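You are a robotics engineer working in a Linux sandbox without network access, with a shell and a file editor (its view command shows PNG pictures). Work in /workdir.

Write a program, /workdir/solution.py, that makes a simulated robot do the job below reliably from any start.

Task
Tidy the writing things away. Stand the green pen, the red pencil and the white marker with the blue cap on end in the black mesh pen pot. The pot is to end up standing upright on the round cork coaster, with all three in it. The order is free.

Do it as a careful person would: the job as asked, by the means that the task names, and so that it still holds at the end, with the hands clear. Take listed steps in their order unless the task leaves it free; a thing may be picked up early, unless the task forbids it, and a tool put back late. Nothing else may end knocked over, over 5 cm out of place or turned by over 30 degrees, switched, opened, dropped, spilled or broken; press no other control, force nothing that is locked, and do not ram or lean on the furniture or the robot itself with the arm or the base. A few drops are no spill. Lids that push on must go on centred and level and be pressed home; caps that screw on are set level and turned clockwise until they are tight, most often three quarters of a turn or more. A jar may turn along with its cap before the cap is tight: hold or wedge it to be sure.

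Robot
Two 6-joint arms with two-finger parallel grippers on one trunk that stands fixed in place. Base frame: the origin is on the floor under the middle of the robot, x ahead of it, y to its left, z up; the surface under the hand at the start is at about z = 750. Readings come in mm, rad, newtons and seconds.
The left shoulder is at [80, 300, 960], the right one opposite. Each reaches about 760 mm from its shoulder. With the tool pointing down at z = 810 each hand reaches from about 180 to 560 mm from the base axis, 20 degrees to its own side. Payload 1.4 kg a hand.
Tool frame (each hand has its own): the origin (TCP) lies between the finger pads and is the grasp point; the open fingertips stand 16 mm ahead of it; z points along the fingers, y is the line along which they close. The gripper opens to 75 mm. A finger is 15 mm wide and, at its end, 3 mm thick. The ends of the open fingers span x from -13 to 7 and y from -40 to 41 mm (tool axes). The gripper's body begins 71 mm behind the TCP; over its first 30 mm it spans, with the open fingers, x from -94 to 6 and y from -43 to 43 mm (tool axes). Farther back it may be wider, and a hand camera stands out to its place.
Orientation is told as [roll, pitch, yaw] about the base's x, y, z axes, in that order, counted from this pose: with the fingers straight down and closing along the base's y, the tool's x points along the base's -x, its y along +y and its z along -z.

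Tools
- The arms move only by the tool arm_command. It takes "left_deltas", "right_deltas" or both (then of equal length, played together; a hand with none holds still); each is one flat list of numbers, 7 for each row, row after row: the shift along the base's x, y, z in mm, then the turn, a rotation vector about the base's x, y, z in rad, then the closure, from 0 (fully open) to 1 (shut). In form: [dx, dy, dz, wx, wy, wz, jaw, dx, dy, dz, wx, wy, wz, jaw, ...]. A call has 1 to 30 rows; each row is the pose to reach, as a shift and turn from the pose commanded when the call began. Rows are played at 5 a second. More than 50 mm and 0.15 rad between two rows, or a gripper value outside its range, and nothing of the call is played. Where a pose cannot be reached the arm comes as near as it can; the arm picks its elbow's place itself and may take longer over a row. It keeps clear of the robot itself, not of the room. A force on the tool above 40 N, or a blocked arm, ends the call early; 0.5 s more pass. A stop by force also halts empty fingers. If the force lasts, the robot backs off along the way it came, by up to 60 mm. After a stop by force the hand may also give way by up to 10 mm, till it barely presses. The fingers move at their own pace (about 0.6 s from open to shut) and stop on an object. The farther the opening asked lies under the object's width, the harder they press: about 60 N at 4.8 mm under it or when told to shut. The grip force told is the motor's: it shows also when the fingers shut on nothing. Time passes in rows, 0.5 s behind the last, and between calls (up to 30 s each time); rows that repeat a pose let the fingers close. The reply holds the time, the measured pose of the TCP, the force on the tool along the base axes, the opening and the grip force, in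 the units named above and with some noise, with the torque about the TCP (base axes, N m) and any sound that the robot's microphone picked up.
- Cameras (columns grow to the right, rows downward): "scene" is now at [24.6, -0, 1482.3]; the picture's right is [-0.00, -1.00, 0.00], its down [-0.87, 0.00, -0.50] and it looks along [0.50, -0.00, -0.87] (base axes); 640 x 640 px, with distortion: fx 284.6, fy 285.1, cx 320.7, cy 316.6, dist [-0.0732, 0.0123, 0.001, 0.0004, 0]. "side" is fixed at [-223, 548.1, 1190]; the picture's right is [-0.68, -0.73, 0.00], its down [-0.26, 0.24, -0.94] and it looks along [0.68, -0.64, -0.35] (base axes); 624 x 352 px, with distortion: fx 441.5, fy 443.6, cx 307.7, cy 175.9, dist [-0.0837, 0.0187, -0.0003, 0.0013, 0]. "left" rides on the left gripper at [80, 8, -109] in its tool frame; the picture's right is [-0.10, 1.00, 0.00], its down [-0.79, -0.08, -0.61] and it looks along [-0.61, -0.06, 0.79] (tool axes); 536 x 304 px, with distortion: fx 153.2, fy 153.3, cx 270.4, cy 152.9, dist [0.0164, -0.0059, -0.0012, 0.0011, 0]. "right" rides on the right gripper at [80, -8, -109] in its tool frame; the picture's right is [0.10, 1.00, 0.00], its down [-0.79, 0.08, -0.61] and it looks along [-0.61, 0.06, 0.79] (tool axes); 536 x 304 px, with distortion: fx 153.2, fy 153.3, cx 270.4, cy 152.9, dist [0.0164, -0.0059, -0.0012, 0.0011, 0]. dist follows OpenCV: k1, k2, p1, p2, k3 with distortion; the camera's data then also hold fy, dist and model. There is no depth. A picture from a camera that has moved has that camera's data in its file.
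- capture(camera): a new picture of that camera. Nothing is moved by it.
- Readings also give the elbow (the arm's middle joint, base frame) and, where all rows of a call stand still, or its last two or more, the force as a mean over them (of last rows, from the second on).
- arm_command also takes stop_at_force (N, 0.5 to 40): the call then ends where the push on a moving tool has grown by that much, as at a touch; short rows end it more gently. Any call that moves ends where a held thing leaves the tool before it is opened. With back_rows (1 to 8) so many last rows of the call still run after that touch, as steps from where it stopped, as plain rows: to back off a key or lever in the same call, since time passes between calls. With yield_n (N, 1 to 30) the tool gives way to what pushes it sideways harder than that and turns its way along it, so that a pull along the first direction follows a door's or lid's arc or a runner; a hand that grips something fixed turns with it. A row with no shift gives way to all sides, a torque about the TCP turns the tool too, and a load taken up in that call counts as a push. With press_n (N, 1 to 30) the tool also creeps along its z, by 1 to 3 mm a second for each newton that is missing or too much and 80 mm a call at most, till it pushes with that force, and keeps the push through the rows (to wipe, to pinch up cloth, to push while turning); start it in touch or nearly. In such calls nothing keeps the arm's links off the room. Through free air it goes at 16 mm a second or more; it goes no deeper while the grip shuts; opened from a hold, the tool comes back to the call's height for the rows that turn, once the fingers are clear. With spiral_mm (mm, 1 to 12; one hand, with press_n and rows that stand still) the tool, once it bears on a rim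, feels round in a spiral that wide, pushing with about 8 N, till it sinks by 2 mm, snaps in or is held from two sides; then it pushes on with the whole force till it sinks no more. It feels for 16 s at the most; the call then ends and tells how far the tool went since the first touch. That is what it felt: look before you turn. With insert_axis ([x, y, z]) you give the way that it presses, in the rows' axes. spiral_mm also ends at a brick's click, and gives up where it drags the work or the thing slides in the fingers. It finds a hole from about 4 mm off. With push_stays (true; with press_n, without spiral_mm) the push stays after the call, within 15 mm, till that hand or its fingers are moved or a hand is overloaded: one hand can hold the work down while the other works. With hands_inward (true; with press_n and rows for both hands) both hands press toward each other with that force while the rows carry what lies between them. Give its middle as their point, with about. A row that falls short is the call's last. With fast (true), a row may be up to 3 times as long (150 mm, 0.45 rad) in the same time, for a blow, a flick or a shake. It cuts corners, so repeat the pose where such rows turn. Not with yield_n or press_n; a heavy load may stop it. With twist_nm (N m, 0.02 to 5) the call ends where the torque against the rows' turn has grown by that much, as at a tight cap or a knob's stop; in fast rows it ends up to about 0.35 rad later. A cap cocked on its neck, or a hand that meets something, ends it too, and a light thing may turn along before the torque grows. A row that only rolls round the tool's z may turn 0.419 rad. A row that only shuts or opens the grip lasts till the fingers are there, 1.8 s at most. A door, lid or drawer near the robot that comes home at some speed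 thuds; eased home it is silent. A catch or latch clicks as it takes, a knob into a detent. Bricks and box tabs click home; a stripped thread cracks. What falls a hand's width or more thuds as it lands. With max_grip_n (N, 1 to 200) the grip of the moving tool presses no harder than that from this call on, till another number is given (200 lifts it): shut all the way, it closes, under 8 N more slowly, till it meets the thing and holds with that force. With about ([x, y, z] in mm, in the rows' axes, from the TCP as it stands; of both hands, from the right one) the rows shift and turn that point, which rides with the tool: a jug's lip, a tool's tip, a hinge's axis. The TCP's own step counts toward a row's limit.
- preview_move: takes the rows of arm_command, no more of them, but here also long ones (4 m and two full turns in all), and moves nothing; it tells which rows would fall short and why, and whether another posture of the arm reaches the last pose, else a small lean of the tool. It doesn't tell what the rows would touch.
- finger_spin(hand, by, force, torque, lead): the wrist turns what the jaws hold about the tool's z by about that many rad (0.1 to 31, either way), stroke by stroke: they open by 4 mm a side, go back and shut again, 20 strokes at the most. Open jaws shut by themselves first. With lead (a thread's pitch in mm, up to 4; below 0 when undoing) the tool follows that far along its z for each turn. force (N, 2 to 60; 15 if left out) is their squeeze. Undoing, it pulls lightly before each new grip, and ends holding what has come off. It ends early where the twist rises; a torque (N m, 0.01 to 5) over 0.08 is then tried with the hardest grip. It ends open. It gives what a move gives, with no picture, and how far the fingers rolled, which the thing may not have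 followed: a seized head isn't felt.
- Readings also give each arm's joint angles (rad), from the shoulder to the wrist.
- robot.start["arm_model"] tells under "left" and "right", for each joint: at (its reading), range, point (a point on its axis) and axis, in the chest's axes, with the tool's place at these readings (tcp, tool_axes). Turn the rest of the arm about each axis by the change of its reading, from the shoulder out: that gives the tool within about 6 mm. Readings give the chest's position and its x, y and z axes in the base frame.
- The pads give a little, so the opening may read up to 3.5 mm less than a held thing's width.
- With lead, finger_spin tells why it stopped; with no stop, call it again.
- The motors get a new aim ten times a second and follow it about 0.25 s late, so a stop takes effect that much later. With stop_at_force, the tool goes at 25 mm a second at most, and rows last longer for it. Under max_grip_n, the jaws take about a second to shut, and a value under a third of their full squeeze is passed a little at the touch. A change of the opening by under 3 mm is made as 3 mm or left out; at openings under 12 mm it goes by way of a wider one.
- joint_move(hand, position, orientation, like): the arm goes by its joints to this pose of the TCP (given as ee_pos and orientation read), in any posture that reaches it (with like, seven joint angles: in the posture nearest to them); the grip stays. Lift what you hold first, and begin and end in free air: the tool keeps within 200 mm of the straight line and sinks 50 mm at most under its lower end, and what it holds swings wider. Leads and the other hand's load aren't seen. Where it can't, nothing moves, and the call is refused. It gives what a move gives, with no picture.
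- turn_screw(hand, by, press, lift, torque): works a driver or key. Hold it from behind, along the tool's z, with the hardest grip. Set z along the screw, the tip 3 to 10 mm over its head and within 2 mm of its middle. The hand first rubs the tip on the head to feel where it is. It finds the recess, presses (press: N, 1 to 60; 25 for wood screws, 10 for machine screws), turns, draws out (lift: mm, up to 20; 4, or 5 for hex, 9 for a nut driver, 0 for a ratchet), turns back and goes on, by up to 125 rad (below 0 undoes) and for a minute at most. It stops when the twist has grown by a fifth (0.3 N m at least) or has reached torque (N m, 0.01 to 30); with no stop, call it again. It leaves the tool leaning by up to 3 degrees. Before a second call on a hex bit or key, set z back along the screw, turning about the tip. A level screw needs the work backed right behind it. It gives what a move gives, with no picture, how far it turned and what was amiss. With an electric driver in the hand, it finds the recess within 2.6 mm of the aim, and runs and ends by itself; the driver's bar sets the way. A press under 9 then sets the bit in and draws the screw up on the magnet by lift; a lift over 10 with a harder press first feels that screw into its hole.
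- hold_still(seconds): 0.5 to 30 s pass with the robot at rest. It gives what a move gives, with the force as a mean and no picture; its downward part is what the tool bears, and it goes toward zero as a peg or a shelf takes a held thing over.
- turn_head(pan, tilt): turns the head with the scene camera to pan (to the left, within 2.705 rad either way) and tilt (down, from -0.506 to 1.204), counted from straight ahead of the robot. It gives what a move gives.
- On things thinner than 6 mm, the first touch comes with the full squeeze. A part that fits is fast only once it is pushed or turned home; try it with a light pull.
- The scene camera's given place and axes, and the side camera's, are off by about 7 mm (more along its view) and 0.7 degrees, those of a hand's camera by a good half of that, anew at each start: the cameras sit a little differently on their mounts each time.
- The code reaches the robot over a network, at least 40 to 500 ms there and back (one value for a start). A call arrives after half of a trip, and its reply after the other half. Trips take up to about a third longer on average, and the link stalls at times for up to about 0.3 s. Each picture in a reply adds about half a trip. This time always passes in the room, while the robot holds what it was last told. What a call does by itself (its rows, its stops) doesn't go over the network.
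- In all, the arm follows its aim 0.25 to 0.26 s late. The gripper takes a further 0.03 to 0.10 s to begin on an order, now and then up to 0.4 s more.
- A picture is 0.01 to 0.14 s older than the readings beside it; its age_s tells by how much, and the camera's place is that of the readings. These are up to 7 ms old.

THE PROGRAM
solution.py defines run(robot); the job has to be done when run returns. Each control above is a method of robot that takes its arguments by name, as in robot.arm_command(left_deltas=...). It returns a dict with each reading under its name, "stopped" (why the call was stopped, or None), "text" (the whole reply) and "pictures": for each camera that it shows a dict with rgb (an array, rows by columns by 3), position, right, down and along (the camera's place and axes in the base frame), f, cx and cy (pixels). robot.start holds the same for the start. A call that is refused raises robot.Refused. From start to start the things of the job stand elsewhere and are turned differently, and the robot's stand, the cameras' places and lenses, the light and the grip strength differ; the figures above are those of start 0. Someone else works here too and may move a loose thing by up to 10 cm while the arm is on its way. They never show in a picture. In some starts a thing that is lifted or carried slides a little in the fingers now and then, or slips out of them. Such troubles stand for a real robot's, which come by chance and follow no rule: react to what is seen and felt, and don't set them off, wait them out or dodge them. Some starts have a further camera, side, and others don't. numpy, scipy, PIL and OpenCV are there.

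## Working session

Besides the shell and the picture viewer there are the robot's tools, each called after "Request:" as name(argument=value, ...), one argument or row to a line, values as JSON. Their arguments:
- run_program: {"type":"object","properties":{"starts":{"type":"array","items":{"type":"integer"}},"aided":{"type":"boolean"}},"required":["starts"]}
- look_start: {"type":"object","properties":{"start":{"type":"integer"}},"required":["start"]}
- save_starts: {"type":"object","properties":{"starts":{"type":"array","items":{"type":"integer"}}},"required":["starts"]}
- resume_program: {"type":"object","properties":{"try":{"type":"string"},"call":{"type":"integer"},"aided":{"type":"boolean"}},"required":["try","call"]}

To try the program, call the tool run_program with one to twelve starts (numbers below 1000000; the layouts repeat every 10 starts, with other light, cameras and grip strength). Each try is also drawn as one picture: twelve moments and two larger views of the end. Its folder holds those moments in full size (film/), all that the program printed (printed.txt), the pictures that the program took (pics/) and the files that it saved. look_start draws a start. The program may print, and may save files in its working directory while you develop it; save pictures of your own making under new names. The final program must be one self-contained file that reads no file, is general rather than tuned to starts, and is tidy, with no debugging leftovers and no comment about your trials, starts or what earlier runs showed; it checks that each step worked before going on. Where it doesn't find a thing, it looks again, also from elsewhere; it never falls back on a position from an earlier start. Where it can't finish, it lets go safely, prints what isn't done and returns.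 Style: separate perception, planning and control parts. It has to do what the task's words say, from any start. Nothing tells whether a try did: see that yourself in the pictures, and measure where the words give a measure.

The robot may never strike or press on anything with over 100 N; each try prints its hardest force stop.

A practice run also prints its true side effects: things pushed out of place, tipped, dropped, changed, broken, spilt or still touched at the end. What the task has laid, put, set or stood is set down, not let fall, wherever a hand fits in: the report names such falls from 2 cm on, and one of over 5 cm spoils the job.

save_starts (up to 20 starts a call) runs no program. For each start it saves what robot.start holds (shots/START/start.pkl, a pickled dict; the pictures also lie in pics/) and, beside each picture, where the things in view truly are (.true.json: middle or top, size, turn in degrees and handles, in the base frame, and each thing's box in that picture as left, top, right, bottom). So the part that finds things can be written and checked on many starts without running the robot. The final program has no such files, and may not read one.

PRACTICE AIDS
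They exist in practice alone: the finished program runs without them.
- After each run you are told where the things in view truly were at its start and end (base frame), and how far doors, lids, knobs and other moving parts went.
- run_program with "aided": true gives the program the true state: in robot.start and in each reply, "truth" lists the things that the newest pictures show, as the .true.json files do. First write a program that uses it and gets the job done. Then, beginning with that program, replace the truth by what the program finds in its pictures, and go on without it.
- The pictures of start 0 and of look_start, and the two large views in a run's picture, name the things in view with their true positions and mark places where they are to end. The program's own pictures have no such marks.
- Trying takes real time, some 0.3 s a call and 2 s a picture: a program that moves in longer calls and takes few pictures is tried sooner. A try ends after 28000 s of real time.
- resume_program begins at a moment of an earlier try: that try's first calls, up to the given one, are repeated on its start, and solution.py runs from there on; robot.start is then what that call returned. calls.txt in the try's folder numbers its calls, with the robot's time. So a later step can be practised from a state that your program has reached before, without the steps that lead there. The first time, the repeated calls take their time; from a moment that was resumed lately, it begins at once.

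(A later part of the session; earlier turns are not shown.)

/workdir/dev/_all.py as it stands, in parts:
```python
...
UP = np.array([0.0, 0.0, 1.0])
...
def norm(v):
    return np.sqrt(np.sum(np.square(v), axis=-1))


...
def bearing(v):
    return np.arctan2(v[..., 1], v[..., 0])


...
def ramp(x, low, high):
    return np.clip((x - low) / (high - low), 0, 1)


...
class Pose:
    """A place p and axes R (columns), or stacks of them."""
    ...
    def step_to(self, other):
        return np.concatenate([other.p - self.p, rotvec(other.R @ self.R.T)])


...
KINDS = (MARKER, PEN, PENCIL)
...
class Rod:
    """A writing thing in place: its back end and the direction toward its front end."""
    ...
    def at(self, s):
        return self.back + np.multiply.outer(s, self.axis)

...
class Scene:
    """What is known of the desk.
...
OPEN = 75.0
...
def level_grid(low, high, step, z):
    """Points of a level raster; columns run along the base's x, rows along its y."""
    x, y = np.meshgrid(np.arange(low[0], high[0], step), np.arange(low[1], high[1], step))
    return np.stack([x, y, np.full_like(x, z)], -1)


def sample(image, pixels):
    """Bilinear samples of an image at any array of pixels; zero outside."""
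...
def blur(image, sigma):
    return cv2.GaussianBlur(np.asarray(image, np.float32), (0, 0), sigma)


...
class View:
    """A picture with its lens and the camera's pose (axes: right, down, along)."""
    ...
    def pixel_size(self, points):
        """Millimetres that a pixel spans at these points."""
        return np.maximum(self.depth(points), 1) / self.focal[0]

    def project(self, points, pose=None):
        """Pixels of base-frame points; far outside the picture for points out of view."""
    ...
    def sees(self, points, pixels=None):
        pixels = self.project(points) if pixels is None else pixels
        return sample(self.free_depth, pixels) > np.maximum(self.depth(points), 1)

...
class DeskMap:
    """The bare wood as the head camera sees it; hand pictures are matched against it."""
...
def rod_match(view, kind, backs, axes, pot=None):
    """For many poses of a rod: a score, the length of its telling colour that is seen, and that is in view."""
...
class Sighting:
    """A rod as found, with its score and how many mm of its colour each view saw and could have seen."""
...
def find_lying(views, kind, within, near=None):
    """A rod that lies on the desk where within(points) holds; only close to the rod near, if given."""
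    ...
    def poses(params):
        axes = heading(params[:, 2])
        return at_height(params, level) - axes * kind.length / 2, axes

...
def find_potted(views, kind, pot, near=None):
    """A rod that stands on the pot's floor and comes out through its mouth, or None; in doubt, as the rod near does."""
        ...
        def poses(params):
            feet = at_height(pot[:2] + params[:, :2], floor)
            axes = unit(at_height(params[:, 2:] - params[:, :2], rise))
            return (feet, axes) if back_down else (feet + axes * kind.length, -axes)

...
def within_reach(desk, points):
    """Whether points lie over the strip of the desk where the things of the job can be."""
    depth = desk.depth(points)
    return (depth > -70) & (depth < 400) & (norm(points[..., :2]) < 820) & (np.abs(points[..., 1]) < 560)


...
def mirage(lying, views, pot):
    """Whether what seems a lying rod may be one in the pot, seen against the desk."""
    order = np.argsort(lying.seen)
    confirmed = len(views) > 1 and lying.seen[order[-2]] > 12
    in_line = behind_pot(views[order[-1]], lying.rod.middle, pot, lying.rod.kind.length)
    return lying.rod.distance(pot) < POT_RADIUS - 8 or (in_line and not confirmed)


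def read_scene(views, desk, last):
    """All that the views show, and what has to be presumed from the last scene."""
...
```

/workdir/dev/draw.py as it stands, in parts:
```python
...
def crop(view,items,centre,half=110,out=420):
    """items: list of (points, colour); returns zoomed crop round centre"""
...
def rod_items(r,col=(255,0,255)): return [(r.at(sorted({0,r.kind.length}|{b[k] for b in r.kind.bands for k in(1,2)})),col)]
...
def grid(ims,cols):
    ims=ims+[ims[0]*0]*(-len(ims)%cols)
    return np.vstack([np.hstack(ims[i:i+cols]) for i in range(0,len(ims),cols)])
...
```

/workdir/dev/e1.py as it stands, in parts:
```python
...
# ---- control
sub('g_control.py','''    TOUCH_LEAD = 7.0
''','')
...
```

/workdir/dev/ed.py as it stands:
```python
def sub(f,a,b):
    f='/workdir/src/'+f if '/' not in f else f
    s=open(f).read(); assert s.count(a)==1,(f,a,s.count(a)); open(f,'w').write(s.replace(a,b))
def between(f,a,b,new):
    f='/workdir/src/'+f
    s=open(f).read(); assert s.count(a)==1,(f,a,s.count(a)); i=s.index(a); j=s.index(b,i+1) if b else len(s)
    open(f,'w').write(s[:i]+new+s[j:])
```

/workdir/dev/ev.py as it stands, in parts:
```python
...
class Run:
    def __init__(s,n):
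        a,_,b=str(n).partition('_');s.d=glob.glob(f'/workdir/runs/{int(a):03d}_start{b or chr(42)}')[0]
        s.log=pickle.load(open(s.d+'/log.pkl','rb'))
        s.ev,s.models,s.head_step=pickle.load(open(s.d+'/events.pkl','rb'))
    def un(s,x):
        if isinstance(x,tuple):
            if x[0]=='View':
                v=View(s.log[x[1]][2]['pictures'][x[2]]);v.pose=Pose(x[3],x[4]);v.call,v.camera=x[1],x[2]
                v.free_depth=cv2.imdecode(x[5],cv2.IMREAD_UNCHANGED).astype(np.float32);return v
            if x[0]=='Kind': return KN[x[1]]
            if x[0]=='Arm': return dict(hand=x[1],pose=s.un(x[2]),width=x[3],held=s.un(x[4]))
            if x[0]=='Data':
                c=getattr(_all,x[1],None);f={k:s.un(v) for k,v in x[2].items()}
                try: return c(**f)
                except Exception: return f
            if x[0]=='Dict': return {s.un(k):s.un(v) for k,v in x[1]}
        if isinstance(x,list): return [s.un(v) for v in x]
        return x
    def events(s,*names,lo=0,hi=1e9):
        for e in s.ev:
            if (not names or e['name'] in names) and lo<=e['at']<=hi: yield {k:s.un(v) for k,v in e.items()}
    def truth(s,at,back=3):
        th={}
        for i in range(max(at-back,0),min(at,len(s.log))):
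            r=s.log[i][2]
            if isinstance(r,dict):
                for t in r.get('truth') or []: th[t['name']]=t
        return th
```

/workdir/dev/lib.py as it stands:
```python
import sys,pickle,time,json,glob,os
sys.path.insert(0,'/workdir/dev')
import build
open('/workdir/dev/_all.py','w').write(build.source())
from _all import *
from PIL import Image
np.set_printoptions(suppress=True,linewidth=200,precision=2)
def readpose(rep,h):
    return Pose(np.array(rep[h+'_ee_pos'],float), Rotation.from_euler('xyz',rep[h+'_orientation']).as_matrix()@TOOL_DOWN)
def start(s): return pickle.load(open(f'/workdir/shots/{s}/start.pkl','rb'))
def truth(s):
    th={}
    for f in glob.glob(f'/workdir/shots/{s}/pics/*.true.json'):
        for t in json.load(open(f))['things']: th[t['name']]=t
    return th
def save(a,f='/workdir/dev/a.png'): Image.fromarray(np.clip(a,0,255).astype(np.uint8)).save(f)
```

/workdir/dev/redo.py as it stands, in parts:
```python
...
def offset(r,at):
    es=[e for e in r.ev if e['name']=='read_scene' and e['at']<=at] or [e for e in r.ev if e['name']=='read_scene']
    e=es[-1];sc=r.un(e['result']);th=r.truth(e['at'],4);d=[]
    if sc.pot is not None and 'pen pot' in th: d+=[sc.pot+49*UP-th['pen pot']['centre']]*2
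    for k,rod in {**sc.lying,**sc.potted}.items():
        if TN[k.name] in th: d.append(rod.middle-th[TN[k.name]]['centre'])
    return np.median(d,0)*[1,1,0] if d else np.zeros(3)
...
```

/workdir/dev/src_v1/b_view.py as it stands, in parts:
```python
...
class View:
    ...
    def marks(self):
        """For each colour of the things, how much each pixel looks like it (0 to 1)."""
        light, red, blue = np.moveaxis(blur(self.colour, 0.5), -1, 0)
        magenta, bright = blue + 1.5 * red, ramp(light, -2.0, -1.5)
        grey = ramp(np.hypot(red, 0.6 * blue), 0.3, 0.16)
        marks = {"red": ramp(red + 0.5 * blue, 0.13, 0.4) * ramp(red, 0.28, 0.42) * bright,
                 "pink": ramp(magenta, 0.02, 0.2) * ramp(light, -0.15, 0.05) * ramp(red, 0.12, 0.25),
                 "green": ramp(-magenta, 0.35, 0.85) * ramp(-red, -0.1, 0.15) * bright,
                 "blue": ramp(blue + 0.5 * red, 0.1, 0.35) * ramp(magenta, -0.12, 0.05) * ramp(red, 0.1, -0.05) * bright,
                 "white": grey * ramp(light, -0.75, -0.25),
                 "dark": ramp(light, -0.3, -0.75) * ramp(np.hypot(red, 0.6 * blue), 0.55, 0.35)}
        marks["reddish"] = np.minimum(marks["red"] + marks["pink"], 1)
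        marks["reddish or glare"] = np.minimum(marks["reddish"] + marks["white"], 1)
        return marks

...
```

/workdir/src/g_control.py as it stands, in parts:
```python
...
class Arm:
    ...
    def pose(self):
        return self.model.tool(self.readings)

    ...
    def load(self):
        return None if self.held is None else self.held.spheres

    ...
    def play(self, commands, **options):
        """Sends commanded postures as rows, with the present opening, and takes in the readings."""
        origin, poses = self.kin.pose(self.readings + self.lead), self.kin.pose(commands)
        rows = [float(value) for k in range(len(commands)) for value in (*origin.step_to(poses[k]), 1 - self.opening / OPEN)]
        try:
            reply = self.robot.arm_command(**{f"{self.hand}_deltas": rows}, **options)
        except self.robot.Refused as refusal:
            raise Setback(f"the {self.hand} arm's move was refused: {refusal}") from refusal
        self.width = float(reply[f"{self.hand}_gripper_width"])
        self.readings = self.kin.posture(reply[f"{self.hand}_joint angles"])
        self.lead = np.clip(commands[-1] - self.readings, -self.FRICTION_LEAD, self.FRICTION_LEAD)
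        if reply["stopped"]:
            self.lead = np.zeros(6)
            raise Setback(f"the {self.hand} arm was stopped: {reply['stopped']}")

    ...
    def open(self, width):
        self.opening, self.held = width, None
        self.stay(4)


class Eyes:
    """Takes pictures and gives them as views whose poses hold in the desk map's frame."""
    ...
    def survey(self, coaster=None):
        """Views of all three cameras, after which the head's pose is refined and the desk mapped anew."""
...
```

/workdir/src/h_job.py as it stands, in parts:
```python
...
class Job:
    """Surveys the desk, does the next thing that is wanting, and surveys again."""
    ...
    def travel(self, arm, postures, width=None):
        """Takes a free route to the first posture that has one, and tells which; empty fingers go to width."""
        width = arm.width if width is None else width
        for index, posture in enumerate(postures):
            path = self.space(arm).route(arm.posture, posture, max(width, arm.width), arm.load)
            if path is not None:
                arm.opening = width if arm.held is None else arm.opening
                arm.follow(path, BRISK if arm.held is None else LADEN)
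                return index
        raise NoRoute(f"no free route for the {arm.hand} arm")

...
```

```bash
cd /workdir/dev; cat t13.py t15.py | head -80; df -h /workdir | tail -1; du -sh ../runs ../shots
```

```text
from lib import *
NAMES={'marker':'marker pen','pen':'pen','pencil':'pencil'}
out=[]
for s in map(int,sys.argv[1:]) if len(sys.argv)>1 else range(20):
    st=start(s);th=truth(s);sv=View(st['pictures']['scene']);p0=sv.pose
    K={h:Kinematics(st['arm_model'][h],st['chest position']) for h in HANDS}
    for h in HANDS: sv.hide_behind([readpose(st,h).apply(p) for p in hand_parts(75)],12)
    V={h:View(st['pictures'][h]) for h in HANDS};M={h:HandModel(K[h],readpose(st,h).inverse()@V[h].pose) for h in HANDS}
    for h in HANDS:
        sh=mount_shift(V[h],M[h].given_mount,75)
        if sh is not None: M[h].mount_shifts.append(sh)
        V[h].hide_behind([(V[h].pose@M[h].mount.inverse()).apply(p) for p in hand_parts(75,camera=False)],2)
    o='';tot=np.zeros(6);row=[]
    for it in range(3):
        dm=DeskMap(sv)
        for h in HANDS:
            M[h].fixes=[];M[h].postures=[]
            f=dm.locate(V[h],V[h].pose);V[h].pose=f.pose;M[h].learn(K[h].solve(readpose(st,h))[0],f);o+=' %.2f'%f.match
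        if it!=1:
            views=[sv,*V.values()]
            pot=find_pot(views,np.array(th['pen pot']['centre'])+level_grid((-30,-30),(30,30),3.,0).reshape(-1,3),lambda p:np.full(len(p),750.))
            co=find_coaster(views,np.array(th['coaster']['centre'])+level_grid((-30,-30),(30,30),3.,0).reshape(-1,3))
            within=lambda P:(dm.depth(P)>-60)&(dm.depth(P)<420)&(np.abs(P[...,1])<520)
            R={k.name:find_lying(views,k,within) for k in KINDS}
            A=np.array([pot[:2],co[:2]]+[r.rod.middle[:2] for r in R.values()]);B=np.array([th[n]['centre'][:2] for n in ['pen pot','coaster']+[NAMES[k] for k in R]])
            a=A-A.mean(0);b=B-B.mean(0);z=np.linalg.lstsq((a[:,0]+1j*a[:,1])[:,None],b[:,0]+1j*b[:,1],rcond=None)[0][0]
            res=np.abs((a[:,0]+1j*a[:,1])*z-(b[:,0]+1j*b[:,1]));o+=' sc %.3f res %s off %s|'%(abs(z),res.round(1),(A-B).mean(0).round(0));row+=[abs(z)-1,np.sqrt(np.mean(res**2))]
        if it<2:
            c=head_correction(M.values(),sv.pose,tot);tot+=c;sv.pose=p0.nudged(tot)
            for h in HANDS: V[h].pose=M[h].fixes[0].pose
    print(s,o,(tot*[1,1,1,1000,1000,1000]).round(0),np.abs(c[:3]).max().round(1));out.append(row)
print(np.sqrt(np.mean(np.square(out),0))*[100,1,100,1])
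from draw import *
# cache calibrated views
D=[]
for s in range(20):
    st=start(s);th=truth(s);sv=View(st['pictures']['scene']);p0=sv.pose
    K={h:Kinematics(st['arm_model'][h],st['chest position']) for h in HANDS}
    for h in HANDS: sv.hide_behind([readpose(st,h).apply(p) for p in hand_parts(75)],12)
    V={h:View(st['pictures'][h]) for h in HANDS};M={h:HandModel(K[h],readpose(st,h).inverse()@V[h].pose) for h in HANDS}
    for h in HANDS:
        sh=mount_shift(V[h],M[h].given_mount,75)
        if sh is not None: M[h].mount_shifts.append(sh)
        V[h].hide_behind([(V[h].pose@M[h].mount.inverse()).apply(p) for p in hand_parts(75,camera=False)],2)
    tot=np.zeros(6)
    for it in range(3):
        dm=DeskMap(sv)
        for h in HANDS:
            M[h].fixes=[];M[h].postures=[]
            f=dm.locate(V[h],V[h].pose);V[h].pose=f.pose;M[h].learn(K[h].solve(readpose(st,h))[0],f)
        if it<2:
            tot+=head_correction(M.values(),sv.pose,tot);sv.pose=p0.nudged(tot)
            for h in HANDS: V[h].pose=M[h].fixes[0].pose
    D.append(dict(poses={'scene':(sv.pose.p,sv.pose.R),**{h:(V[h].pose.p,V[h].pose.R) for h in HANDS}},free={'scene':sv.free_depth,**{h:V[h].free_depth for h in HANDS}}))
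pickle.dump(D,open('cal.pkl','wb'))
/dev/vda        252G  3.8G   78G   5% /
2.2G	../runs
167M	../shots
```

Request:
save_starts(
  starts=[1020,1021,1022,1023,1024,1025,1026,1027,1028,1029,1030,1031,1032,1033,1034,1035,1036,1037,1038,1039],
)

```text
shots/1020: start.pkl, pics/000_scene.true.json, pics/000_right.true.json, pics/000_left.true.json, pics/000_side.true.json
shots/1021: start.pkl, pics/000_scene.true.json, pics/000_right.true.json, pics/000_left.true.json, pics/000_side.true.json
shots/1022: start.pkl, pics/000_scene.true.json, pics/000_right.true.json, pics/000_left.true.json, pics/000_side.true.json
shots/1023: start.pkl, pics/000_scene.true.json, pics/000_right.true.json, pics/000_left.true.json, pics/000_side.true.json
shots/1024: start.pkl, pics/000_scene.true.json, pics/000_right.true.json, pics/000_left.true.json, pics/000_side.true.json
shots/1025: start.pkl, pics/000_scene.true.json, pics/000_right.true.json, pics/000_left.true.json, pics/000_side.true.json
shots/1026: start.pkl, pics/000_scene.true.json, pics/000_right.true.json, pics/000_left.true.json, pics/000_side.true.json
shots/1027: start.pkl, pics/000_scene.true.json, pics/000_right.true.json, pics/000_left.true.json, pics/000_side.true.json
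shots/1028: start.pkl, pics/000_scene.true.json, pics/000_right.true.json, pics/000_left.true.json, pics/000_side.true.json
shots/1029: start.pkl, pics/000_scene.true.json, pics/000_right.true.json, pics/000_left.true.json, pics/000_side.true.json
shots/1030: start.pkl, pics/000_scene.true.json, pics/000_right.true.json, pics/000_left.true.json, pics/000_side.true.json
shots/1031: start.pkl, pics/000_scene.true.json, pics/000_right.true.json, pics/000_left.true.json, pics/000_side.true.json
shots/1032: start.pkl, pics/000_scene.true.json, pics/000_right.true.json, pics/000_left.true.json, pics/000_side.true.json
shots/1033: start.pkl, pics/000_scene.true.json, pics/000_right.true.json, pics/000_left.true.json, pics/000_side.true.json
shots/1034: start.pkl, pics/000_scene.true.json, pics/000_right.true.json, pics/000_left.true.json, pics/000_side.true.json
shots/1035: start.pkl, pics/000_scene.true.json, pics/000_right.true.json, pics/000_left.true.json, pics/000_side.true.json
shots/1036: start.pkl, pics/000_scene.true.json, pics/000_right.true.json, pics/000_left.true.json, pics/000_side.true.json
shots/1037: start.pkl, pics/000_scene.true.json, pics/000_right.true.json, pics/000_left.true.json, pics/000_side.true.json
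shots/1038: start.pkl, pics/000_scene.true.json, pics/000_right.true.json, pics/000_left.true.json, pics/000_side.true.json
shots/1039: start.pkl, pics/000_scene.true.json, pics/000_right.true.json, pics/000_left.true.json, pics/000_side.true.json
```

Request:
save_starts(
  starts=[1040,1041,1042,1043,1044,1045,1046,1047,1048,1049,1050,1051,1052,1053,1054,1055,1056,1057,1058,1059],
)

```text
shots/1040: start.pkl, pics/000_scene.true.json, pics/000_right.true.json, pics/000_left.true.json, pics/000_side.true.json
shots/1041: start.pkl, pics/000_scene.true.json, pics/000_right.true.json, pics/000_left.true.json, pics/000_side.true.json
shots/1042: start.pkl, pics/000_scene.true.json, pics/000_right.true.json, pics/000_left.true.json, pics/000_side.true.json
shots/1043: start.pkl, pics/000_scene.true.json, pics/000_right.true.json, pics/000_left.true.json, pics/000_side.true.json
shots/1044: start.pkl, pics/000_scene.true.json, pics/000_right.true.json, pics/000_left.true.json, pics/000_side.true.json
shots/1045: start.pkl, pics/000_scene.true.json, pics/000_right.true.json, pics/000_left.true.json, pics/000_side.true.json
shots/1046: start.pkl, pics/000_scene.true.json, pics/000_right.true.json, pics/000_left.true.json, pics/000_side.true.json
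shots/1047: start.pkl, pics/000_scene.true.json, pics/000_right.true.json, pics/000_left.true.json, pics/000_side.true.json
shots/1048: start.pkl, pics/000_scene.true.json, pics/000_right.true.json, pics/000_left.true.json, pics/000_side.true.json
shots/1049: start.pkl, pics/000_scene.true.json, pics/000_right.true.json, pics/000_left.true.json, pics/000_side.true.json
shots/1050: start.pkl, pics/000_scene.true.json, pics/000_right.true.json, pics/000_left.true.json, pics/000_side.true.json
shots/1051: start.pkl, pics/000_scene.true.json, pics/000_right.true.json, pics/000_left.true.json, pics/000_side.true.json
shots/1052: start.pkl, pics/000_scene.true.json, pics/000_right.true.json, pics/000_left.true.json, pics/000_side.true.json
shots/1053: start.pkl, pics/000_scene.true.json, pics/000_right.true.json, pics/000_left.true.json, pics/000_side.true.json
shots/1054: start.pkl, pics/000_scene.true.json, pics/000_right.true.json, pics/000_left.true.json, pics/000_side.true.json
shots/1055: start.pkl, pics/000_scene.true.json, pics/000_right.true.json, pics/000_left.true.json, pics/000_side.true.json
shots/1056: start.pkl, pics/000_scene.true.json, pics/000_right.true.json, pics/000_left.true.json, pics/000_side.true.json
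shots/1057: start.pkl, pics/000_scene.true.json, pics/000_right.true.json, pics/000_left.true.json, pics/000_side.true.json
shots/1058: start.pkl, pics/000_scene.true.json, pics/000_right.true.json, pics/000_left.true.json, pics/000_side.true.json
shots/1059: start.pkl, pics/000_scene.true.json, pics/000_right.true.json, pics/000_left.true.json, pics/000_side.true.json
```

Request:
save_starts(
  starts=[1060,1061,1062,1063,1064,1065,1066,1067,1068,1069,1070,1071,1072,1073,1074,1075,1076,1077,1078,1079],
)

```text
shots/1060: start.pkl, pics/000_scene.true.json, pics/000_right.true.json, pics/000_left.true.json, pics/000_side.true.json
shots/1061: start.pkl, pics/000_scene.true.json, pics/000_right.true.json, pics/000_left.true.json, pics/000_side.true.json
shots/1062: start.pkl, pics/000_scene.true.json, pics/000_right.true.json, pics/000_left.true.json, pics/000_side.true.json
shots/1063: start.pkl, pics/000_scene.true.json, pics/000_right.true.json, pics/000_left.true.json, pics/000_side.true.json
shots/1064: start.pkl, pics/000_scene.true.json, pics/000_right.true.json, pics/000_left.true.json, pics/000_side.true.json
shots/1065: start.pkl, pics/000_scene.true.json, pics/000_right.true.json, pics/000_left.true.json, pics/000_side.true.json
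shots/1066: start.pkl, pics/000_scene.true.json, pics/000_right.true.json, pics/000_left.true.json, pics/000_side.true.json
shots/1067: start.pkl, pics/000_scene.true.json, pics/000_right.true.json, pics/000_left.true.json, pics/000_side.true.json
shots/1068: start.pkl, pics/000_scene.true.json, pics/000_right.true.json, pics/000_left.true.json, pics/000_side.true.json
shots/1069: start.pkl, pics/000_scene.true.json, pics/000_right.true.json, pics/000_left.true.json, pics/000_side.true.json
shots/1070: start.pkl, pics/000_scene.true.json, pics/000_right.true.json, pics/000_left.true.json, pics/000_side.true.json
shots/1071: start.pkl, pics/000_scene.true.json, pics/000_right.true.json, pics/000_left.true.json, pics/000_side.true.json
shots/1072: start.pkl, pics/000_scene.true.json, pics/000_right.true.json, pics/000_left.true.json, pics/000_side.true.json
shots/1073: start.pkl, pics/000_scene.true.json, pics/000_right.true.json, pics/000_left.true.json, pics/000_side.true.json
shots/1074: start.pkl, pics/000_scene.true.json, pics/000_right.true.json, pics/000_left.true.json, pics/000_side.true.json
shots/1075: start.pkl, pics/000_scene.true.json, pics/000_right.true.json, pics/000_left.true.json, pics/000_side.true.json
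shots/1076: start.pkl, pics/000_scene.true.json, pics/000_right.true.json, pics/000_left.true.json, pics/000_side.true.json
shots/1077: start.pkl, pics/000_scene.true.json, pics/000_right.true.json, pics/000_left.true.json, pics/000_side.true.json
shots/1078: start.pkl, pics/000_scene.true.json, pics/000_right.true.json, pics/000_left.true.json, pics/000_side.true.json
shots/1079: start.pkl, pics/000_scene.true.json, pics/000_right.true.json, pics/000_left.true.json, pics/000_side.true.json
```

```bash
cd /workdir/dev; python3 - <<'E'
from ed import *
sub('g_control.py','''        rows = [float(value) for k in range(len(commands)) for value in (*origin.step_to(poses[k]), 1 - self.opening / OPEN)]
''','''        jaw = np.clip(1 - self.opening / OPEN, 0, 1)
        rows = [float(value) for k in range(len(commands)) for value in (*origin.step_to(poses[k]), jaw)]
''')
sub('h_job.py','''        width = arm.width if width is None else width
        for index''','''        width = arm.opening if width is None else width
        for index''')
sub('h_job.py','''                arm.opening = width if arm.held is None else arm.opening
''','''                arm.opening = width
''')
sub('h_job.py','''and tells which; empty fingers go to width.''','''and tells which; the fingers may go to a new width.''')
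E
cat > first.py <<'E'
"""first.py seeds: the first survey on saved starts; caches the located views"""
from draw import *
TN={'marker':'marker pen','pen':'pen','pencil':'pencil'}
class Fake:
    def __init__(s,st): s.start=st
    def capture(s,camera): return s.start
def cached(s):
    st=start(s);D=pickle.load(open(f'/workdir/shots/{s}/cal.pkl','rb'));out=[]
    for c,p,R,fd in D['views']:
        v=View(st['pictures'][c]);v.pose=Pose(p,R);v.camera=c;v.free_depth=cv2.imdecode(fd,cv2.IMREAD_UNCHANGED).astype(np.float32);out.append(v)
    return out,D
ALL=list(range(20))+list(range(1000,1080))
if __name__=='__main__':
  for s in eval(sys.argv[1]):
    st=start(s);th=truth(s);j=Job(Fake(st));pic=Eyes.picture
    def picture(c,j=j):
        v=pic(j.eyes,c);v.camera=c;return v
    j.eyes.picture=picture
    j.eyes.survey();views=j.eyes.survey();sc=read_scene(views,j.eyes.desk,Scene());d=j.eyes.desk
    P={'pot':sc.pot,'coaster':sc.coaster,**{k.name:sc.lying[k].middle if k in sc.lying else None for k in KINDS}};T={n:np.array(th[{'pot':'pen pot','coaster':'coaster',**TN}[n]]['centre']) for n in P}
    E={n:(P[n]-T[n])[:2] for n in P if P[n] is not None};off=np.median(list(E.values()),0)
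    pickle.dump(dict(views=[(v.camera,v.pose.p,v.pose.R,cv2.imencode('.png',v.free_depth.astype(np.uint16))[1]) for v in views],off=off,scene=dict(pot=sc.pot,coaster=sc.coaster,**{k.name:(r.back,r.axis) for k,r in sc.lying.items()}),edge=(d.edge_point,d.inward)),open(f'/workdir/shots/{s}/cal.pkl','wb'))
    m=[[f.match for f in a.model.fixes][-1:] for a in j.arms.values()]
    print(s,'match',np.round(m,2).ravel() if all(m) else m,'mount',[len(a.model.mount_shifts) for a in j.arms.values()],'edge %.0f %.0f'%(d.edge_point@d.inward,np.degrees(bearing(d.inward))),'off',off.round(),'worst %.1f'%max(norm(e-off) for e in E.values()),'MISSING '+str([n for n in P if P[n] is None]) if len(E)<5 else '',flush=True)
E
export OMP_NUM_THREADS=1; python3 -c "import lib"; (python3 first.py "ALL[::2]" > o1.txt 2>&1 &) ; sleep 2; python3 first.py "ALL[1::2]" > o2.txt 2>&1; sleep 20; cat o1.txt o2.txt | wc -l; cat o1.txt o2.txt | awk '{w=0; for(i=1;i<=NF;i++) if($i=="worst") w=$(i+1); if (w>5.5 || /MISSING/ || /\[\]/ || /0\.[45]/ || /mount \[0/ || /, 0\]/ || !/worst/) print}'; cat o1.txt o2.txt | sed 's/^\([0-9]*\)\([0-9]\) .*edge \([-0-9]* [-0-9]*\).*/\2 \3/' | sort | uniq -c | awk '{printf "%s:%s/%s(%s) ",$2,$3,$4,$1}'
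```

```text
100
1040 match [0.85 0.88] mount [2, 2] edge 299 1 off [-3.  4.] worst 5.6 
3 match [0.89 0.88] mount [2, 0] edge 194 45 off [-11.   1.] worst 2.2 
13 match [0.89 0.88] mount [2, 0] edge 197 45 off [-7. -0.] worst 2.7 
1003 match [0.84 0.8 ] mount [0, 0] edge 197 45 off [-8.  5.] worst 1.9 
1007 match [0.89 0.85] mount [2, 2] edge 254 1 off [0. 1.] worst 6.4 
1013 match [0.88 0.82] mount [2, 0] edge 194 45 off [-7.  1.] worst 2.7 
1019 match [0.83 0.81] mount [2, 2] edge 353 1 off [1. 5.] worst 5.9 
1021 match [0.9  0.87] mount [2, 2] edge 245 -1 off [-7. -3.] worst 5.7 
1023 match [0.9  0.86] mount [2, 0] edge 197 45 off [-8.  4.] worst 1.8 
1033 match [0.84 0.79] mount [2, 0] edge 188 46 off [-9. -1.] worst 3.0 
1039 match [0.86 0.83] mount [2, 2] edge 350 1 off [-3.  6.] worst 7.8 
1043 match [0.9  0.89] mount [2, 0] edge 194 46 off [-6.  1.] worst 5.1 
1047 match [0.87 0.86] mount [2, 2] edge 251 1 off [-0.  2.] worst 6.2 
1053 match [0.91 0.87] mount [2, 0] edge 191 45 off [-7. -3.] worst 2.9 
1063 match [0.89 0.85] mount [2, 0] edge 197 45 off [-7.  3.] worst 1.5 
1071 match [0.91 0.87] mount [2, 2] edge 245 -1 off [-8. -3.] worst 6.9 
1073 match [0.92 0.88] mount [2, 0] edge 197 45 off [-4. -0.] worst 3.1 
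1079 match [0.83 0.79] mount [2, 2] edge 353 1 off [-1.  3.] worst 6.1 
0:296/1(1) 0:299/1(6) 0:302/1(3) 1:242/-1(1) 1:242/0(1) 1:245/-1(3) 1:245/0(4) 1:248/0(1) 2:398/0(2) 2:401/0(8) 3:188/46(1) 3:191/45(1) 3:194/45(2) 3:194/46(1) 3:197/45(5) 4:344/0(7) 4:347/0(3) 5:248/0(4) 5:248/1(4) 5:251/0(1) 5:254/0(1) 6:347/0(3) 6:347/1(5) 6:350/0(1) 6:350/1(1) 7:251/1(5) 7:254/0(1) 7:254/1(4) 8:248/-1(1) 8:251/-1(5) 8:251/0(3) 8:254/0(1) 9:350/0(1) 9:350/1(3) 9:353/1(6) 
```

```bash
cd /workdir/dev; cat > u2.py <<'E'
from first import *
rows=[]
for s in ALL:
    views,D=cached(s)
    for v in views:
        sat=np.mean(sample(v.rgb,v.project(level_grid((400,-250),(560,250),4.,750.)))[...,0]>250)
        for k in KINDS:
            rod=Rod(k,*D['scene'][k.name]);b,a=rod.back[None],rod.axis[None]
            sc,seen,inv=[x[0] for x in rod_match(v,k,b,a)]
            if inv<25: continue
            band={'marker':(95,128),'pen':(25,85),'pencil':(40,150)}[k.name];P=rod.at(np.linspace(*band,20));ok=v.sees(P)
            if ok.sum()<6: continue
            c=np.median(sample(blur(v.colour,.5),v.project(P[ok])),0)
            rows.append([s,v.camera=='scene',KINDS.index(k),v.pixel_size(P[ok]).mean(),sat,seen/inv,sc/inv,*c])
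R=np.array(rows,float);np.save('u2.npy',R)
for ki,k in enumerate(KINDS):
    for name,m in(('head',R[:,1]==1),('hand<1.6',(R[:,1]==0)&(R[:,3]<1.6)),('hand<2.6',(R[:,1]==0)&(R[:,3]>=1.6)&(R[:,3]<2.6)),('hand far',(R[:,1]==0)&(R[:,3]>=2.6))):
        X=R[m&(R[:,2]==ki)]
        if len(X): print(k.name,name,len(X),'seen',np.percentile(X[:,5],[0,5,50]),'score',np.percentile(X[:,6],[0,5,50]),'light',np.percentile(X[:,7],[1,50,99]),'red',np.percentile(X[:,8],[1,50,99]),'blue',np.percentile(X[:,9],[1,50,99]))
X=R[(R[:,1]==1)&(R[:,2]==1)];print(X[np.argsort(X[:,5])[:8]]);print(np.percentile(X[:,4],[50,75,90,100]))
E
python3 u2.py
```

```text
marker head 86 seen [0.58 0.75 0.91] score [0.57 0.75 1.39] light [-0.42 -0.17  0.04] red [-0.28 -0.22 -0.08] blue [0.23 0.48 0.57]
marker hand<1.6 8 seen [0.94 0.95 0.97] score [1.51 1.52 1.58] light [-0.23 -0.21 -0.19] red [-0.27 -0.25 -0.23] blue [0.48 0.52 0.54]
marker hand<2.6 147 seen [0.32 0.61 0.94] score [-0.14  0.09  1.43] light [-0.87 -0.27  0.05] red [-0.32 -0.26 -0.04] blue [0.16 0.54 0.63]
marker hand far 10 seen [0.88 0.88 0.91] score [0.91 0.91 1.1 ] light [-0.63 -0.55 -0.46] red [-0.2  -0.19 -0.17] blue [0.42 0.48 0.5 ]
pen head 100 seen [0.47 0.71 0.95] score [0.17 0.27 0.61] light [-0.6  -0.21 -0.11] red [-0.38 -0.27 -0.14] blue [-0.4  -0.32 -0.25]
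pen hand<1.6 63 seen [0.96 0.97 0.99] score [0.58 0.64 0.76] light [-0.27 -0.12 -0.04] red [-0.47 -0.38 -0.32] blue [-0.3  -0.22 -0.15]
pen hand<2.6 53 seen [0.36 0.4  0.9 ] score [-0.01  0.08  0.47] light [-0.9  -0.31 -0.05] red [-0.45 -0.27 -0.07] blue [-0.37 -0.25 -0.14]
pencil head 100 seen [0.76 0.92 0.99] score [0.53 0.77 1.07] light [-0.56 -0.39 -0.24] red [0.6  0.81 0.96] blue [-0.84 -0.7  -0.53]
pencil hand<1.6 70 seen [0.57 0.6  0.99] score [0.5  0.69 1.03] light [-0.68 -0.32 -0.05] red [0.52 0.79 1.12] blue [-0.74 -0.54 -0.34]
pencil hand<2.6 82 seen [0.59 0.65 0.92] score [0.33 0.5  0.89] light [-0.79 -0.37  0.08] red [0.44 0.78 0.96] blue [-0.88 -0.62 -0.31]
[[1052.      1.      1.      3.09    0.2     0.47    0.17   -0.48   -0.16   -0.38]
 [1012.      1.      1.      2.92    0.3     0.48    0.24   -0.42   -0.12   -0.37]
 [1062.      1.      1.      2.84    0.      0.62    0.32   -0.53   -0.2    -0.36]
 [   2.      1.      1.      3.03    0.      0.64    0.3    -0.61   -0.18   -0.4 ]
 [1002.      1.      1.      3.05    0.      0.69    0.27   -0.51   -0.14   -0.39]
 [1042.      1.      1.      2.71    0.      0.72    0.44   -0.55   -0.24   -0.38]
 [1054.      1.      1.      2.91    0.01    0.73    0.23   -0.13   -0.18   -0.31]
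 [1033.      1.      1.      2.95    0.      0.78    0.26   -0.15   -0.18   -0.31]]
[0.   0.01 0.02 0.3 ]
```

```bash
cd /workdir/dev; cat > u3.py <<'E'
"""margins of find_lying: true sightings against the best false ones, on survey views"""
from redo import *
from first import cached,ALL
import _all
class D0:
    def __init__(s,e): s.edge_point,s.inward=e
    depth=DeskMap.depth
def items(part):
    for s in ALL[part::2][::2]:
        v,D=cached(s);yield s,v,D0(D['edge']),{k:Rod(k,*D['scene'][k.name]).middle for k in KINDS},D['scene']['pot']
    for d in sorted(glob.glob('/workdir/runs/0*_start*'))[part::2]:
        n=os.path.basename(d).replace('start','')
        if int(n[:3])<6 or not os.path.exists(d+'/events.pkl'): continue
        r=Run(n);s=int(n[4:])%10;desk=D0(pickle.load(open(f'/workdir/shots/{s}/cal.pkl','rb'))['edge'])
        for e in r.events('read_scene'):
            if len(e['args'][0])>3: continue
            th=r.truth(e['at'],6)
            if all(TN[k.name] in th for k in KINDS): yield f"{n}:{e['at']}",e['args'][0],desk,{k:th[TN[k.name]]['centre']+offset(r,e['at']) for k in KINDS},e['result'].pot
got=[];conv=Sighting.convincing
Sighting.convincing=lambda s,*a:got.append(s) or True
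out=[]
for name,views,desk,T,pot in items(int(sys.argv[1])):
    for ki,k in enumerate(KINDS):
        lying=T[k][2]<775
        for typ,within in (('true',lambda p:norm(p-T[k])<k.length/2+5),('false',lambda p:within_reach(desk,p)&((norm(p-T[k])>k.length+10)|(not lying)))):
            if typ=='true' and not lying: continue
            got.clear();find_lying(views,k,within)
            if not got: out.append((name,k.name,typ,-9,0,0,0,False));continue
            s=got[-1]
            if typ=='false' and ((lying and norm(s.rod.middle-T[k])<k.length*.8) or (pot is not None and mirage(s,views,pot))): continue
            out.append((name,k.name,typ,s.score,s.seen.max(),s.seen.sum()/max(s.in_view.sum(),1),norm(s.rod.middle-T[k]),bool(conv(s,25,.45) and s.score>15)))
pickle.dump(out,open(f'u3_{sys.argv[1]}.pkl','wb'))
E
cat > u3s.py <<'E'
import pickle,numpy as np
O=sum((pickle.load(open(f'u3_{i}.pkl','rb')) for i in(0,1)),[])
f=lambda o:f"{o[0]}({o[3]:.0f},{o[4]:.0f},{o[5]:.2f},e{o[6]:.0f}{'' if o[7] else ',no'})"
for k in('marker','pen','pencil'):
    T=sorted((o for o in O if o[1]==k and o[2]=='true'),key=lambda o:o[3]);F=sorted((o for o in O if o[1]==k and o[2]=='false'),key=lambda o:-o[3])
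    print(k,len(T),'missed',sum(not o[7] for o in T),'err',np.percentile([o[6] for o in T],[50,90,100]).round(1),'false',sum(o[7] for o in F),'\n  true',*map(f,T[:5]),'\n  false',*map(f,F[:5]))
E
cat > par.sh <<'E'
export OMP_NUM_THREADS=1; python3 -c "import lib"; python3 $1 0 & sleep 2; python3 $1 1; wait
E
time sh par.sh u3.py; python3 u3s.py
```

```text
Traceback (most recent call last):
  File "/workdir/dev/u3.py", line 22, in <module>
    for name,views,desk,T,pot in items(int(sys.argv[1])):
                                 ~~~~~^^^^^^^^^^^^^^^^^^
  File "/workdir/dev/u3.py", line 18, in items
    if all(TN[k.name] in th for k in KINDS): yield f"{n}:{e['at']}",e['args'][0],desk,{k:th[TN[k.name]]['centre']+offset(r,e['at']) for k in KINDS},e['result'].pot
                                                                                                                  ~~~~~~^^^^^^^^^^^
  File "/workdir/dev/redo.py", line 8, in offset
    if sc.pot is not None and 'pen pot' in th: d+=[sc.pot+49*UP-th['pen pot']['centre']]*2
       ^^^^^^
AttributeError: 'dict' object has no attribute 'pot'. Did you mean: 'pop'?
Traceback (most recent call last):
  File "/workdir/dev/u3.py", line 22, in <module>
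    for name,views,desk,T,pot in items(int(sys.argv[1])):
                                 ~~~~~^^^^^^^^^^^^^^^^^^
  File "/workdir/dev/u3.py", line 18, in items
    if all(TN[k.name] in th for k in KINDS): yield f"{n}:{e['at']}",e['args'][0],desk,{k:th[TN[k.name]]['centre']+offset(r,e['at']) for k in KINDS},e['result'].pot
                                                                                                                  ~~~~~~^^^^^^^^^^^
  File "/workdir/dev/redo.py", line 8, in offset
    if sc.pot is not None and 'pen pot' in th: d+=[sc.pot+49*UP-th['pen pot']['centre']]*2
       ^^^^^^
AttributeError: 'dict' object has no attribute 'pot'. Did you mean: 'pop'?

real	1m11.029s
user	2m7.626s
sys	0m2.764s
Traceback (most recent call last):
  File "/workdir/dev/u3s.py", line 2, in <module>
    O=sum((pickle.load(open(f'u3_{i}.pkl','rb')) for i in(0,1)),[])
  File "/workdir/dev/u3s.py", line 2, in <genexpr>
    O=sum((pickle.load(open(f'u3_{i}.pkl','rb')) for i in(0,1)),[])
                       ~~~~^^^^^^^^^^^^^^^^^^^^
FileNotFoundError: [Errno 2] No such file or directory: 'u3_0.pkl'
```

```bash
cd /workdir/dev; python3 - <<'E'
from ed import *
sub('/workdir/dev/ev.py',"try: return c(**f)","try: return c(**{k:v for k,v in f.items() if k in c.__dataclass_fields__})")
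E
time sh par.sh u3.py; python3 u3s.py
```

```text
marker 86 missed 0 err [0.2 3.7 6.3] false 5 
  true 008_16:10(117,44,0.73,e4) 1076(119,43,0.93,e0) 16(122,43,0.92,e0) 1056(123,42,0.93,e0) 1016(124,42,0.90,e0) 
  false 007_9:92(25,37,0.55,e154) 009_19:141(24,37,0.50,e157) 007_9:66(23,38,0.54,e154) 009_19:177(23,34,0.43,e175,no) 009_21:99(21,21,0.21,e119,no)
pen 112 missed 1 err [0.6 4.1 5.8] false 0 
  true 009_22:48(2,44,0.41,e3,no) 008_16:10(29,63,0.60,e2) 008_14:12(30,56,0.57,e2) 008_16:39(30,63,0.59,e2) 008_14:41(31,57,0.58,e2) 
  false 0(-9,0,0.00,e0,no) 4(-9,0,0.00,e0,no) 8(-9,0,0.00,e0,no) 12(-9,0,0.00,e0,no) 16(-9,0,0.00,e0,no)
pencil 139 missed 0 err [2.  4.5 6.6] false 0 
  true 1033(159,118,0.94,e0) 009_23:65(171,128,0.75,e2) 008_13:20(177,127,0.82,e2) 008_13:48(177,127,0.81,e3) 008_13:10(178,128,0.83,e2) 
  false 006_1:257(42,20,0.06,e267,no) 007_7:126(26,8,0.03,e117,no) 006_2:146(24,8,0.03,e133,no) 006_2:200(21,8,0.03,e131,no) 5(20,4,0.01,e358,no)
real	2m37.499s
user	4m57.008s
sys	0m2.915s
```

```bash
cd /workdir/dev; export OMP_NUM_THREADS=1; RUNS=$(cd ../runs; ls -d 00[6-9]_start* | sed 's/start//' | grep -v 009_24 | tr '\n' ' '); echo $RUNS > runs.txt; python3 -c "import lib"; (python3 redo.py find_potted $RUNS > o1.txt 2>&1 &); sleep 3; python3 redo.py find_held $RUNS > o2.txt 2>&1; while pgrep -f "redo.py find_potted" >/dev/null; do sleep 3; done; tail -n 32 o1.txt | cut -c1-150; cut -c1-150 o2.txt | tail -n 12
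```

```text
Still running in the background as job /tmp/bash_jobs.1000/3d95044f7f39 (pid 5398).
```

```bash
kill -- -$(cat /tmp/bash_jobs.1000/3d95044f7f39/pid); cd /workdir/dev; tail -n 32 o1.txt | cut -c1-150; echo; cut -c1-150 o2.txt | tail -n 12
```

```text
006_1 91 marker rs should [-1 4 -6] (29, array([7.35, 0.  ]), array([7.74, 0.  ]))
006_1 179 pen ls should [0 -1 -6] (52, array([40.3 , 30.06]), array([50.43, 43.37]))
006_1 204 pencil ls should [5 -1 -6] (143, array([114.36,  58.96]), array([114.36,  59.58]))
008_13 68 pen rs should False None
009_19 69 marker rs should False None
009_20 24 marker rs should False None
153 cases; missed 3 false 0 err med/90/max [2.22 3.9  7.49]
```

```bash
cd /workdir/dev; cat > rd.sh <<'E'
# rd.sh detector [runs]: redo in two halves
export OMP_NUM_THREADS=1; python3 -c "import lib"; D=$1; shift; R="$@"; [ -z "$R" ] && R=$(cat runs.txt)
A=$(echo $R | tr ' ' '\n' | awk 'NR%2'); B=$(echo $R | tr ' ' '\n' | awk 'NR%2==0')
python3 redo.py $D $A > o1.txt 2>&1 & sleep 2; python3 redo.py $D $B > o2.txt 2>&1; wait
cat o1.txt o2.txt | sed 's/array//g' | cut -c1-140
E
python3 - <<'E'
from ed import *
sub('b_view.py','ramp(-magenta, 0.35, 0.85) * ramp(-red, -0.1, 0.15) * bright','ramp(-magenta, 0.27, 0.62) * ramp(red, 0.17, -0.08) * bright')
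E
sh par.sh u3.py; python3 u3s.py | sed -n 4,6p; sh rd.sh find_held
```

```text
pen 112 missed 0 err [0.9 4.2 6.2] false 0 
  true 009_22:48(49,68,0.76,e4) 8(73,76,1.00,e1) 1068(73,76,1.00,e1) 1008(73,76,1.00,e0) 1028(74,76,1.00,e0) 
  false 0(-9,0,0.00,e0,no) 4(-9,0,0.00,e0,no) 8(-9,0,0.00,e0,no) 12(-9,0,0.00,e0,no) 16(-9,0,0.00,e0,no)
009_19 69 marker rs should False None
78 cases; missed 1 false 0 err med/90/max [2.22 3.94 5.87]
006_1 91 marker rs should [-1 4 -6] (29, ([7.35, 0.  ]), ([7.74, 0.  ]))
006_1 179 pen ls should [0 -1 -6] (71, ([43.04, 35.98]), ([50.39, 43.53]))
006_1 204 pencil ls should [5 -1 -6] (143, ([114.36,  58.96]), ([114.36,  59.58]))
009_20 24 marker rs should False None
75 cases; missed 1 false 0 err med/90/max [2.09 3.75 7.49]
```

```bash
cd /workdir/dev; time THR=9 sh rd.sh find_potted | tail -40
```

```text
006_0 109 pen ls should False None
006_2 254 pencil lrs should False None
007_10 119 pencil lrs should False None
007_10 122 pencil lrsl should [-2 -29 -1] (109, ([  0.  ,   0.  ,   0.  , 121.03]), ([ 39.08,  97.17,  42.73, 133.83]))
007_10 129 pencil lrs should [22 -3 -8] (44, ([105.85,   0.  ,   0.25]), ([133.25, 125.58,  87.13]))
007_10 133 pencil lrs should [23 -5 -5] (53, ([110.1 ,   0.  ,   1.43]), ([132.65, 122.6 ,  90.94]))
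009_19 105 marker rs should False None
009_21 90 marker ls should False None
431 cases; missed 5 false 0 err med/90/max [ 1.87  3.42 29.01]
008_14 140 pen lrs should False None
008_16 137 pen lrs should False None
008_16 141 pen lrsl should [-10 -31 3] (23, ([ 0.  ,  0.  ,  0.  , 41.26]), ([62.9 , 41.59, 19.96, 64.91]))
008_18 87 marker ls should False None
009_20 94 pen lrs should False None
009_20 97 pen lrsl should [-3 8 6] (58, ([ 4.03,  0.  ,  0.  , 68.03]), ([71.35, 54.85, 41.82, 75.69]))
009_20 127 pen lrs should False None
009_20 181 pen lrs should [-17 35 6] (28, ([39.9 ,  0.  ,  7.63]), ([60.61, 38.82, 18.56]))
385 cases; missed 5 false 0 err med/90/max [ 2.    3.95 39.57]
real	5m41.428s
user	10m27.530s
sys	0m5.211s
```

```bash
cd /workdir/dev; cat > pv.py <<'E'
from redo import *
ims=[]
for arg in sys.argv[1:]:
    n,at,kn=arg.split(':');r=Run(n);at=int(at)
    for e in r.events('find_potted',lo=at,hi=at):
        if e['args'][1].name!=kn: continue
        views,kind,pot=e['args'][:3];res=find_potted(*e['args']);t=r.truth(at,14).get(TN[kn]);c=np.array(t['centre'])+offset(r,at)
        print(arg,t,c-pot,res and res.rod.ends-pot)
        row=[crop(v,(rod_items(res.rod,(0,255,0)) if res else [])+[(c,(255,255,0))],pot+75*UP,95,300) for v in views[:4]]
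        ims+=row+[row[0]*0]*(4-len(row));break
save(grid(ims,4))
E
python3 pv.py 7_10:122:pencil 8_16:141:pen 9_20:97:pen 9_20:181:pen
```

```text
7_10:122:pencil {'name': 'pencil', 'centre': [545.0, 121.0, 834.0], 'size': [172.0, 8.0, 8.0], 'yaw': -149.0, 'tilt': 111, 'foot_top_z': [753.0, 914.0]} [-2.  0. 84.] [[ 26.54  -9.23   4.6 ]
 [-33.92 -48.64 160.72]]
8_16:141:pen {'name': 'pen', 'centre': [577.0, -137.0, 819.0], 'size': [142.0, 12.0, 10.0], 'yaw': -45.0, 'tilt': 81, 'foot_top_z': [755.0, 882.0]} [ 2.69 12.   63.  ] [[ 28.68 -16.73   5.  ]
 [-43.77 -20.71 127.06]]
9_20:97:pen {'name': 'pen', 'centre': [560.0, 111.0, 814.0], 'size': [142.0, 12.0, 10.0], 'yaw': -96.0, 'tilt': 73, 'foot_top_z': [750.0, 878.0]} [13. -8. 64.] [[ 18.16  28.03   5.  ]
 [  2.53 -28.95 134.12]]
9_20:181:pen {'name': 'pen', 'centre': [522.0, -160.0, 820.0], 'size': [142.0, 12.0, 10.0], 'yaw': -97.0, 'tilt': 72, 'foot_top_z': [756.0, 884.0]} [13.   -7.71 64.  ] [[ 23.06  23.7    5.  ]
 [-31.41  31.   135.94]]
```

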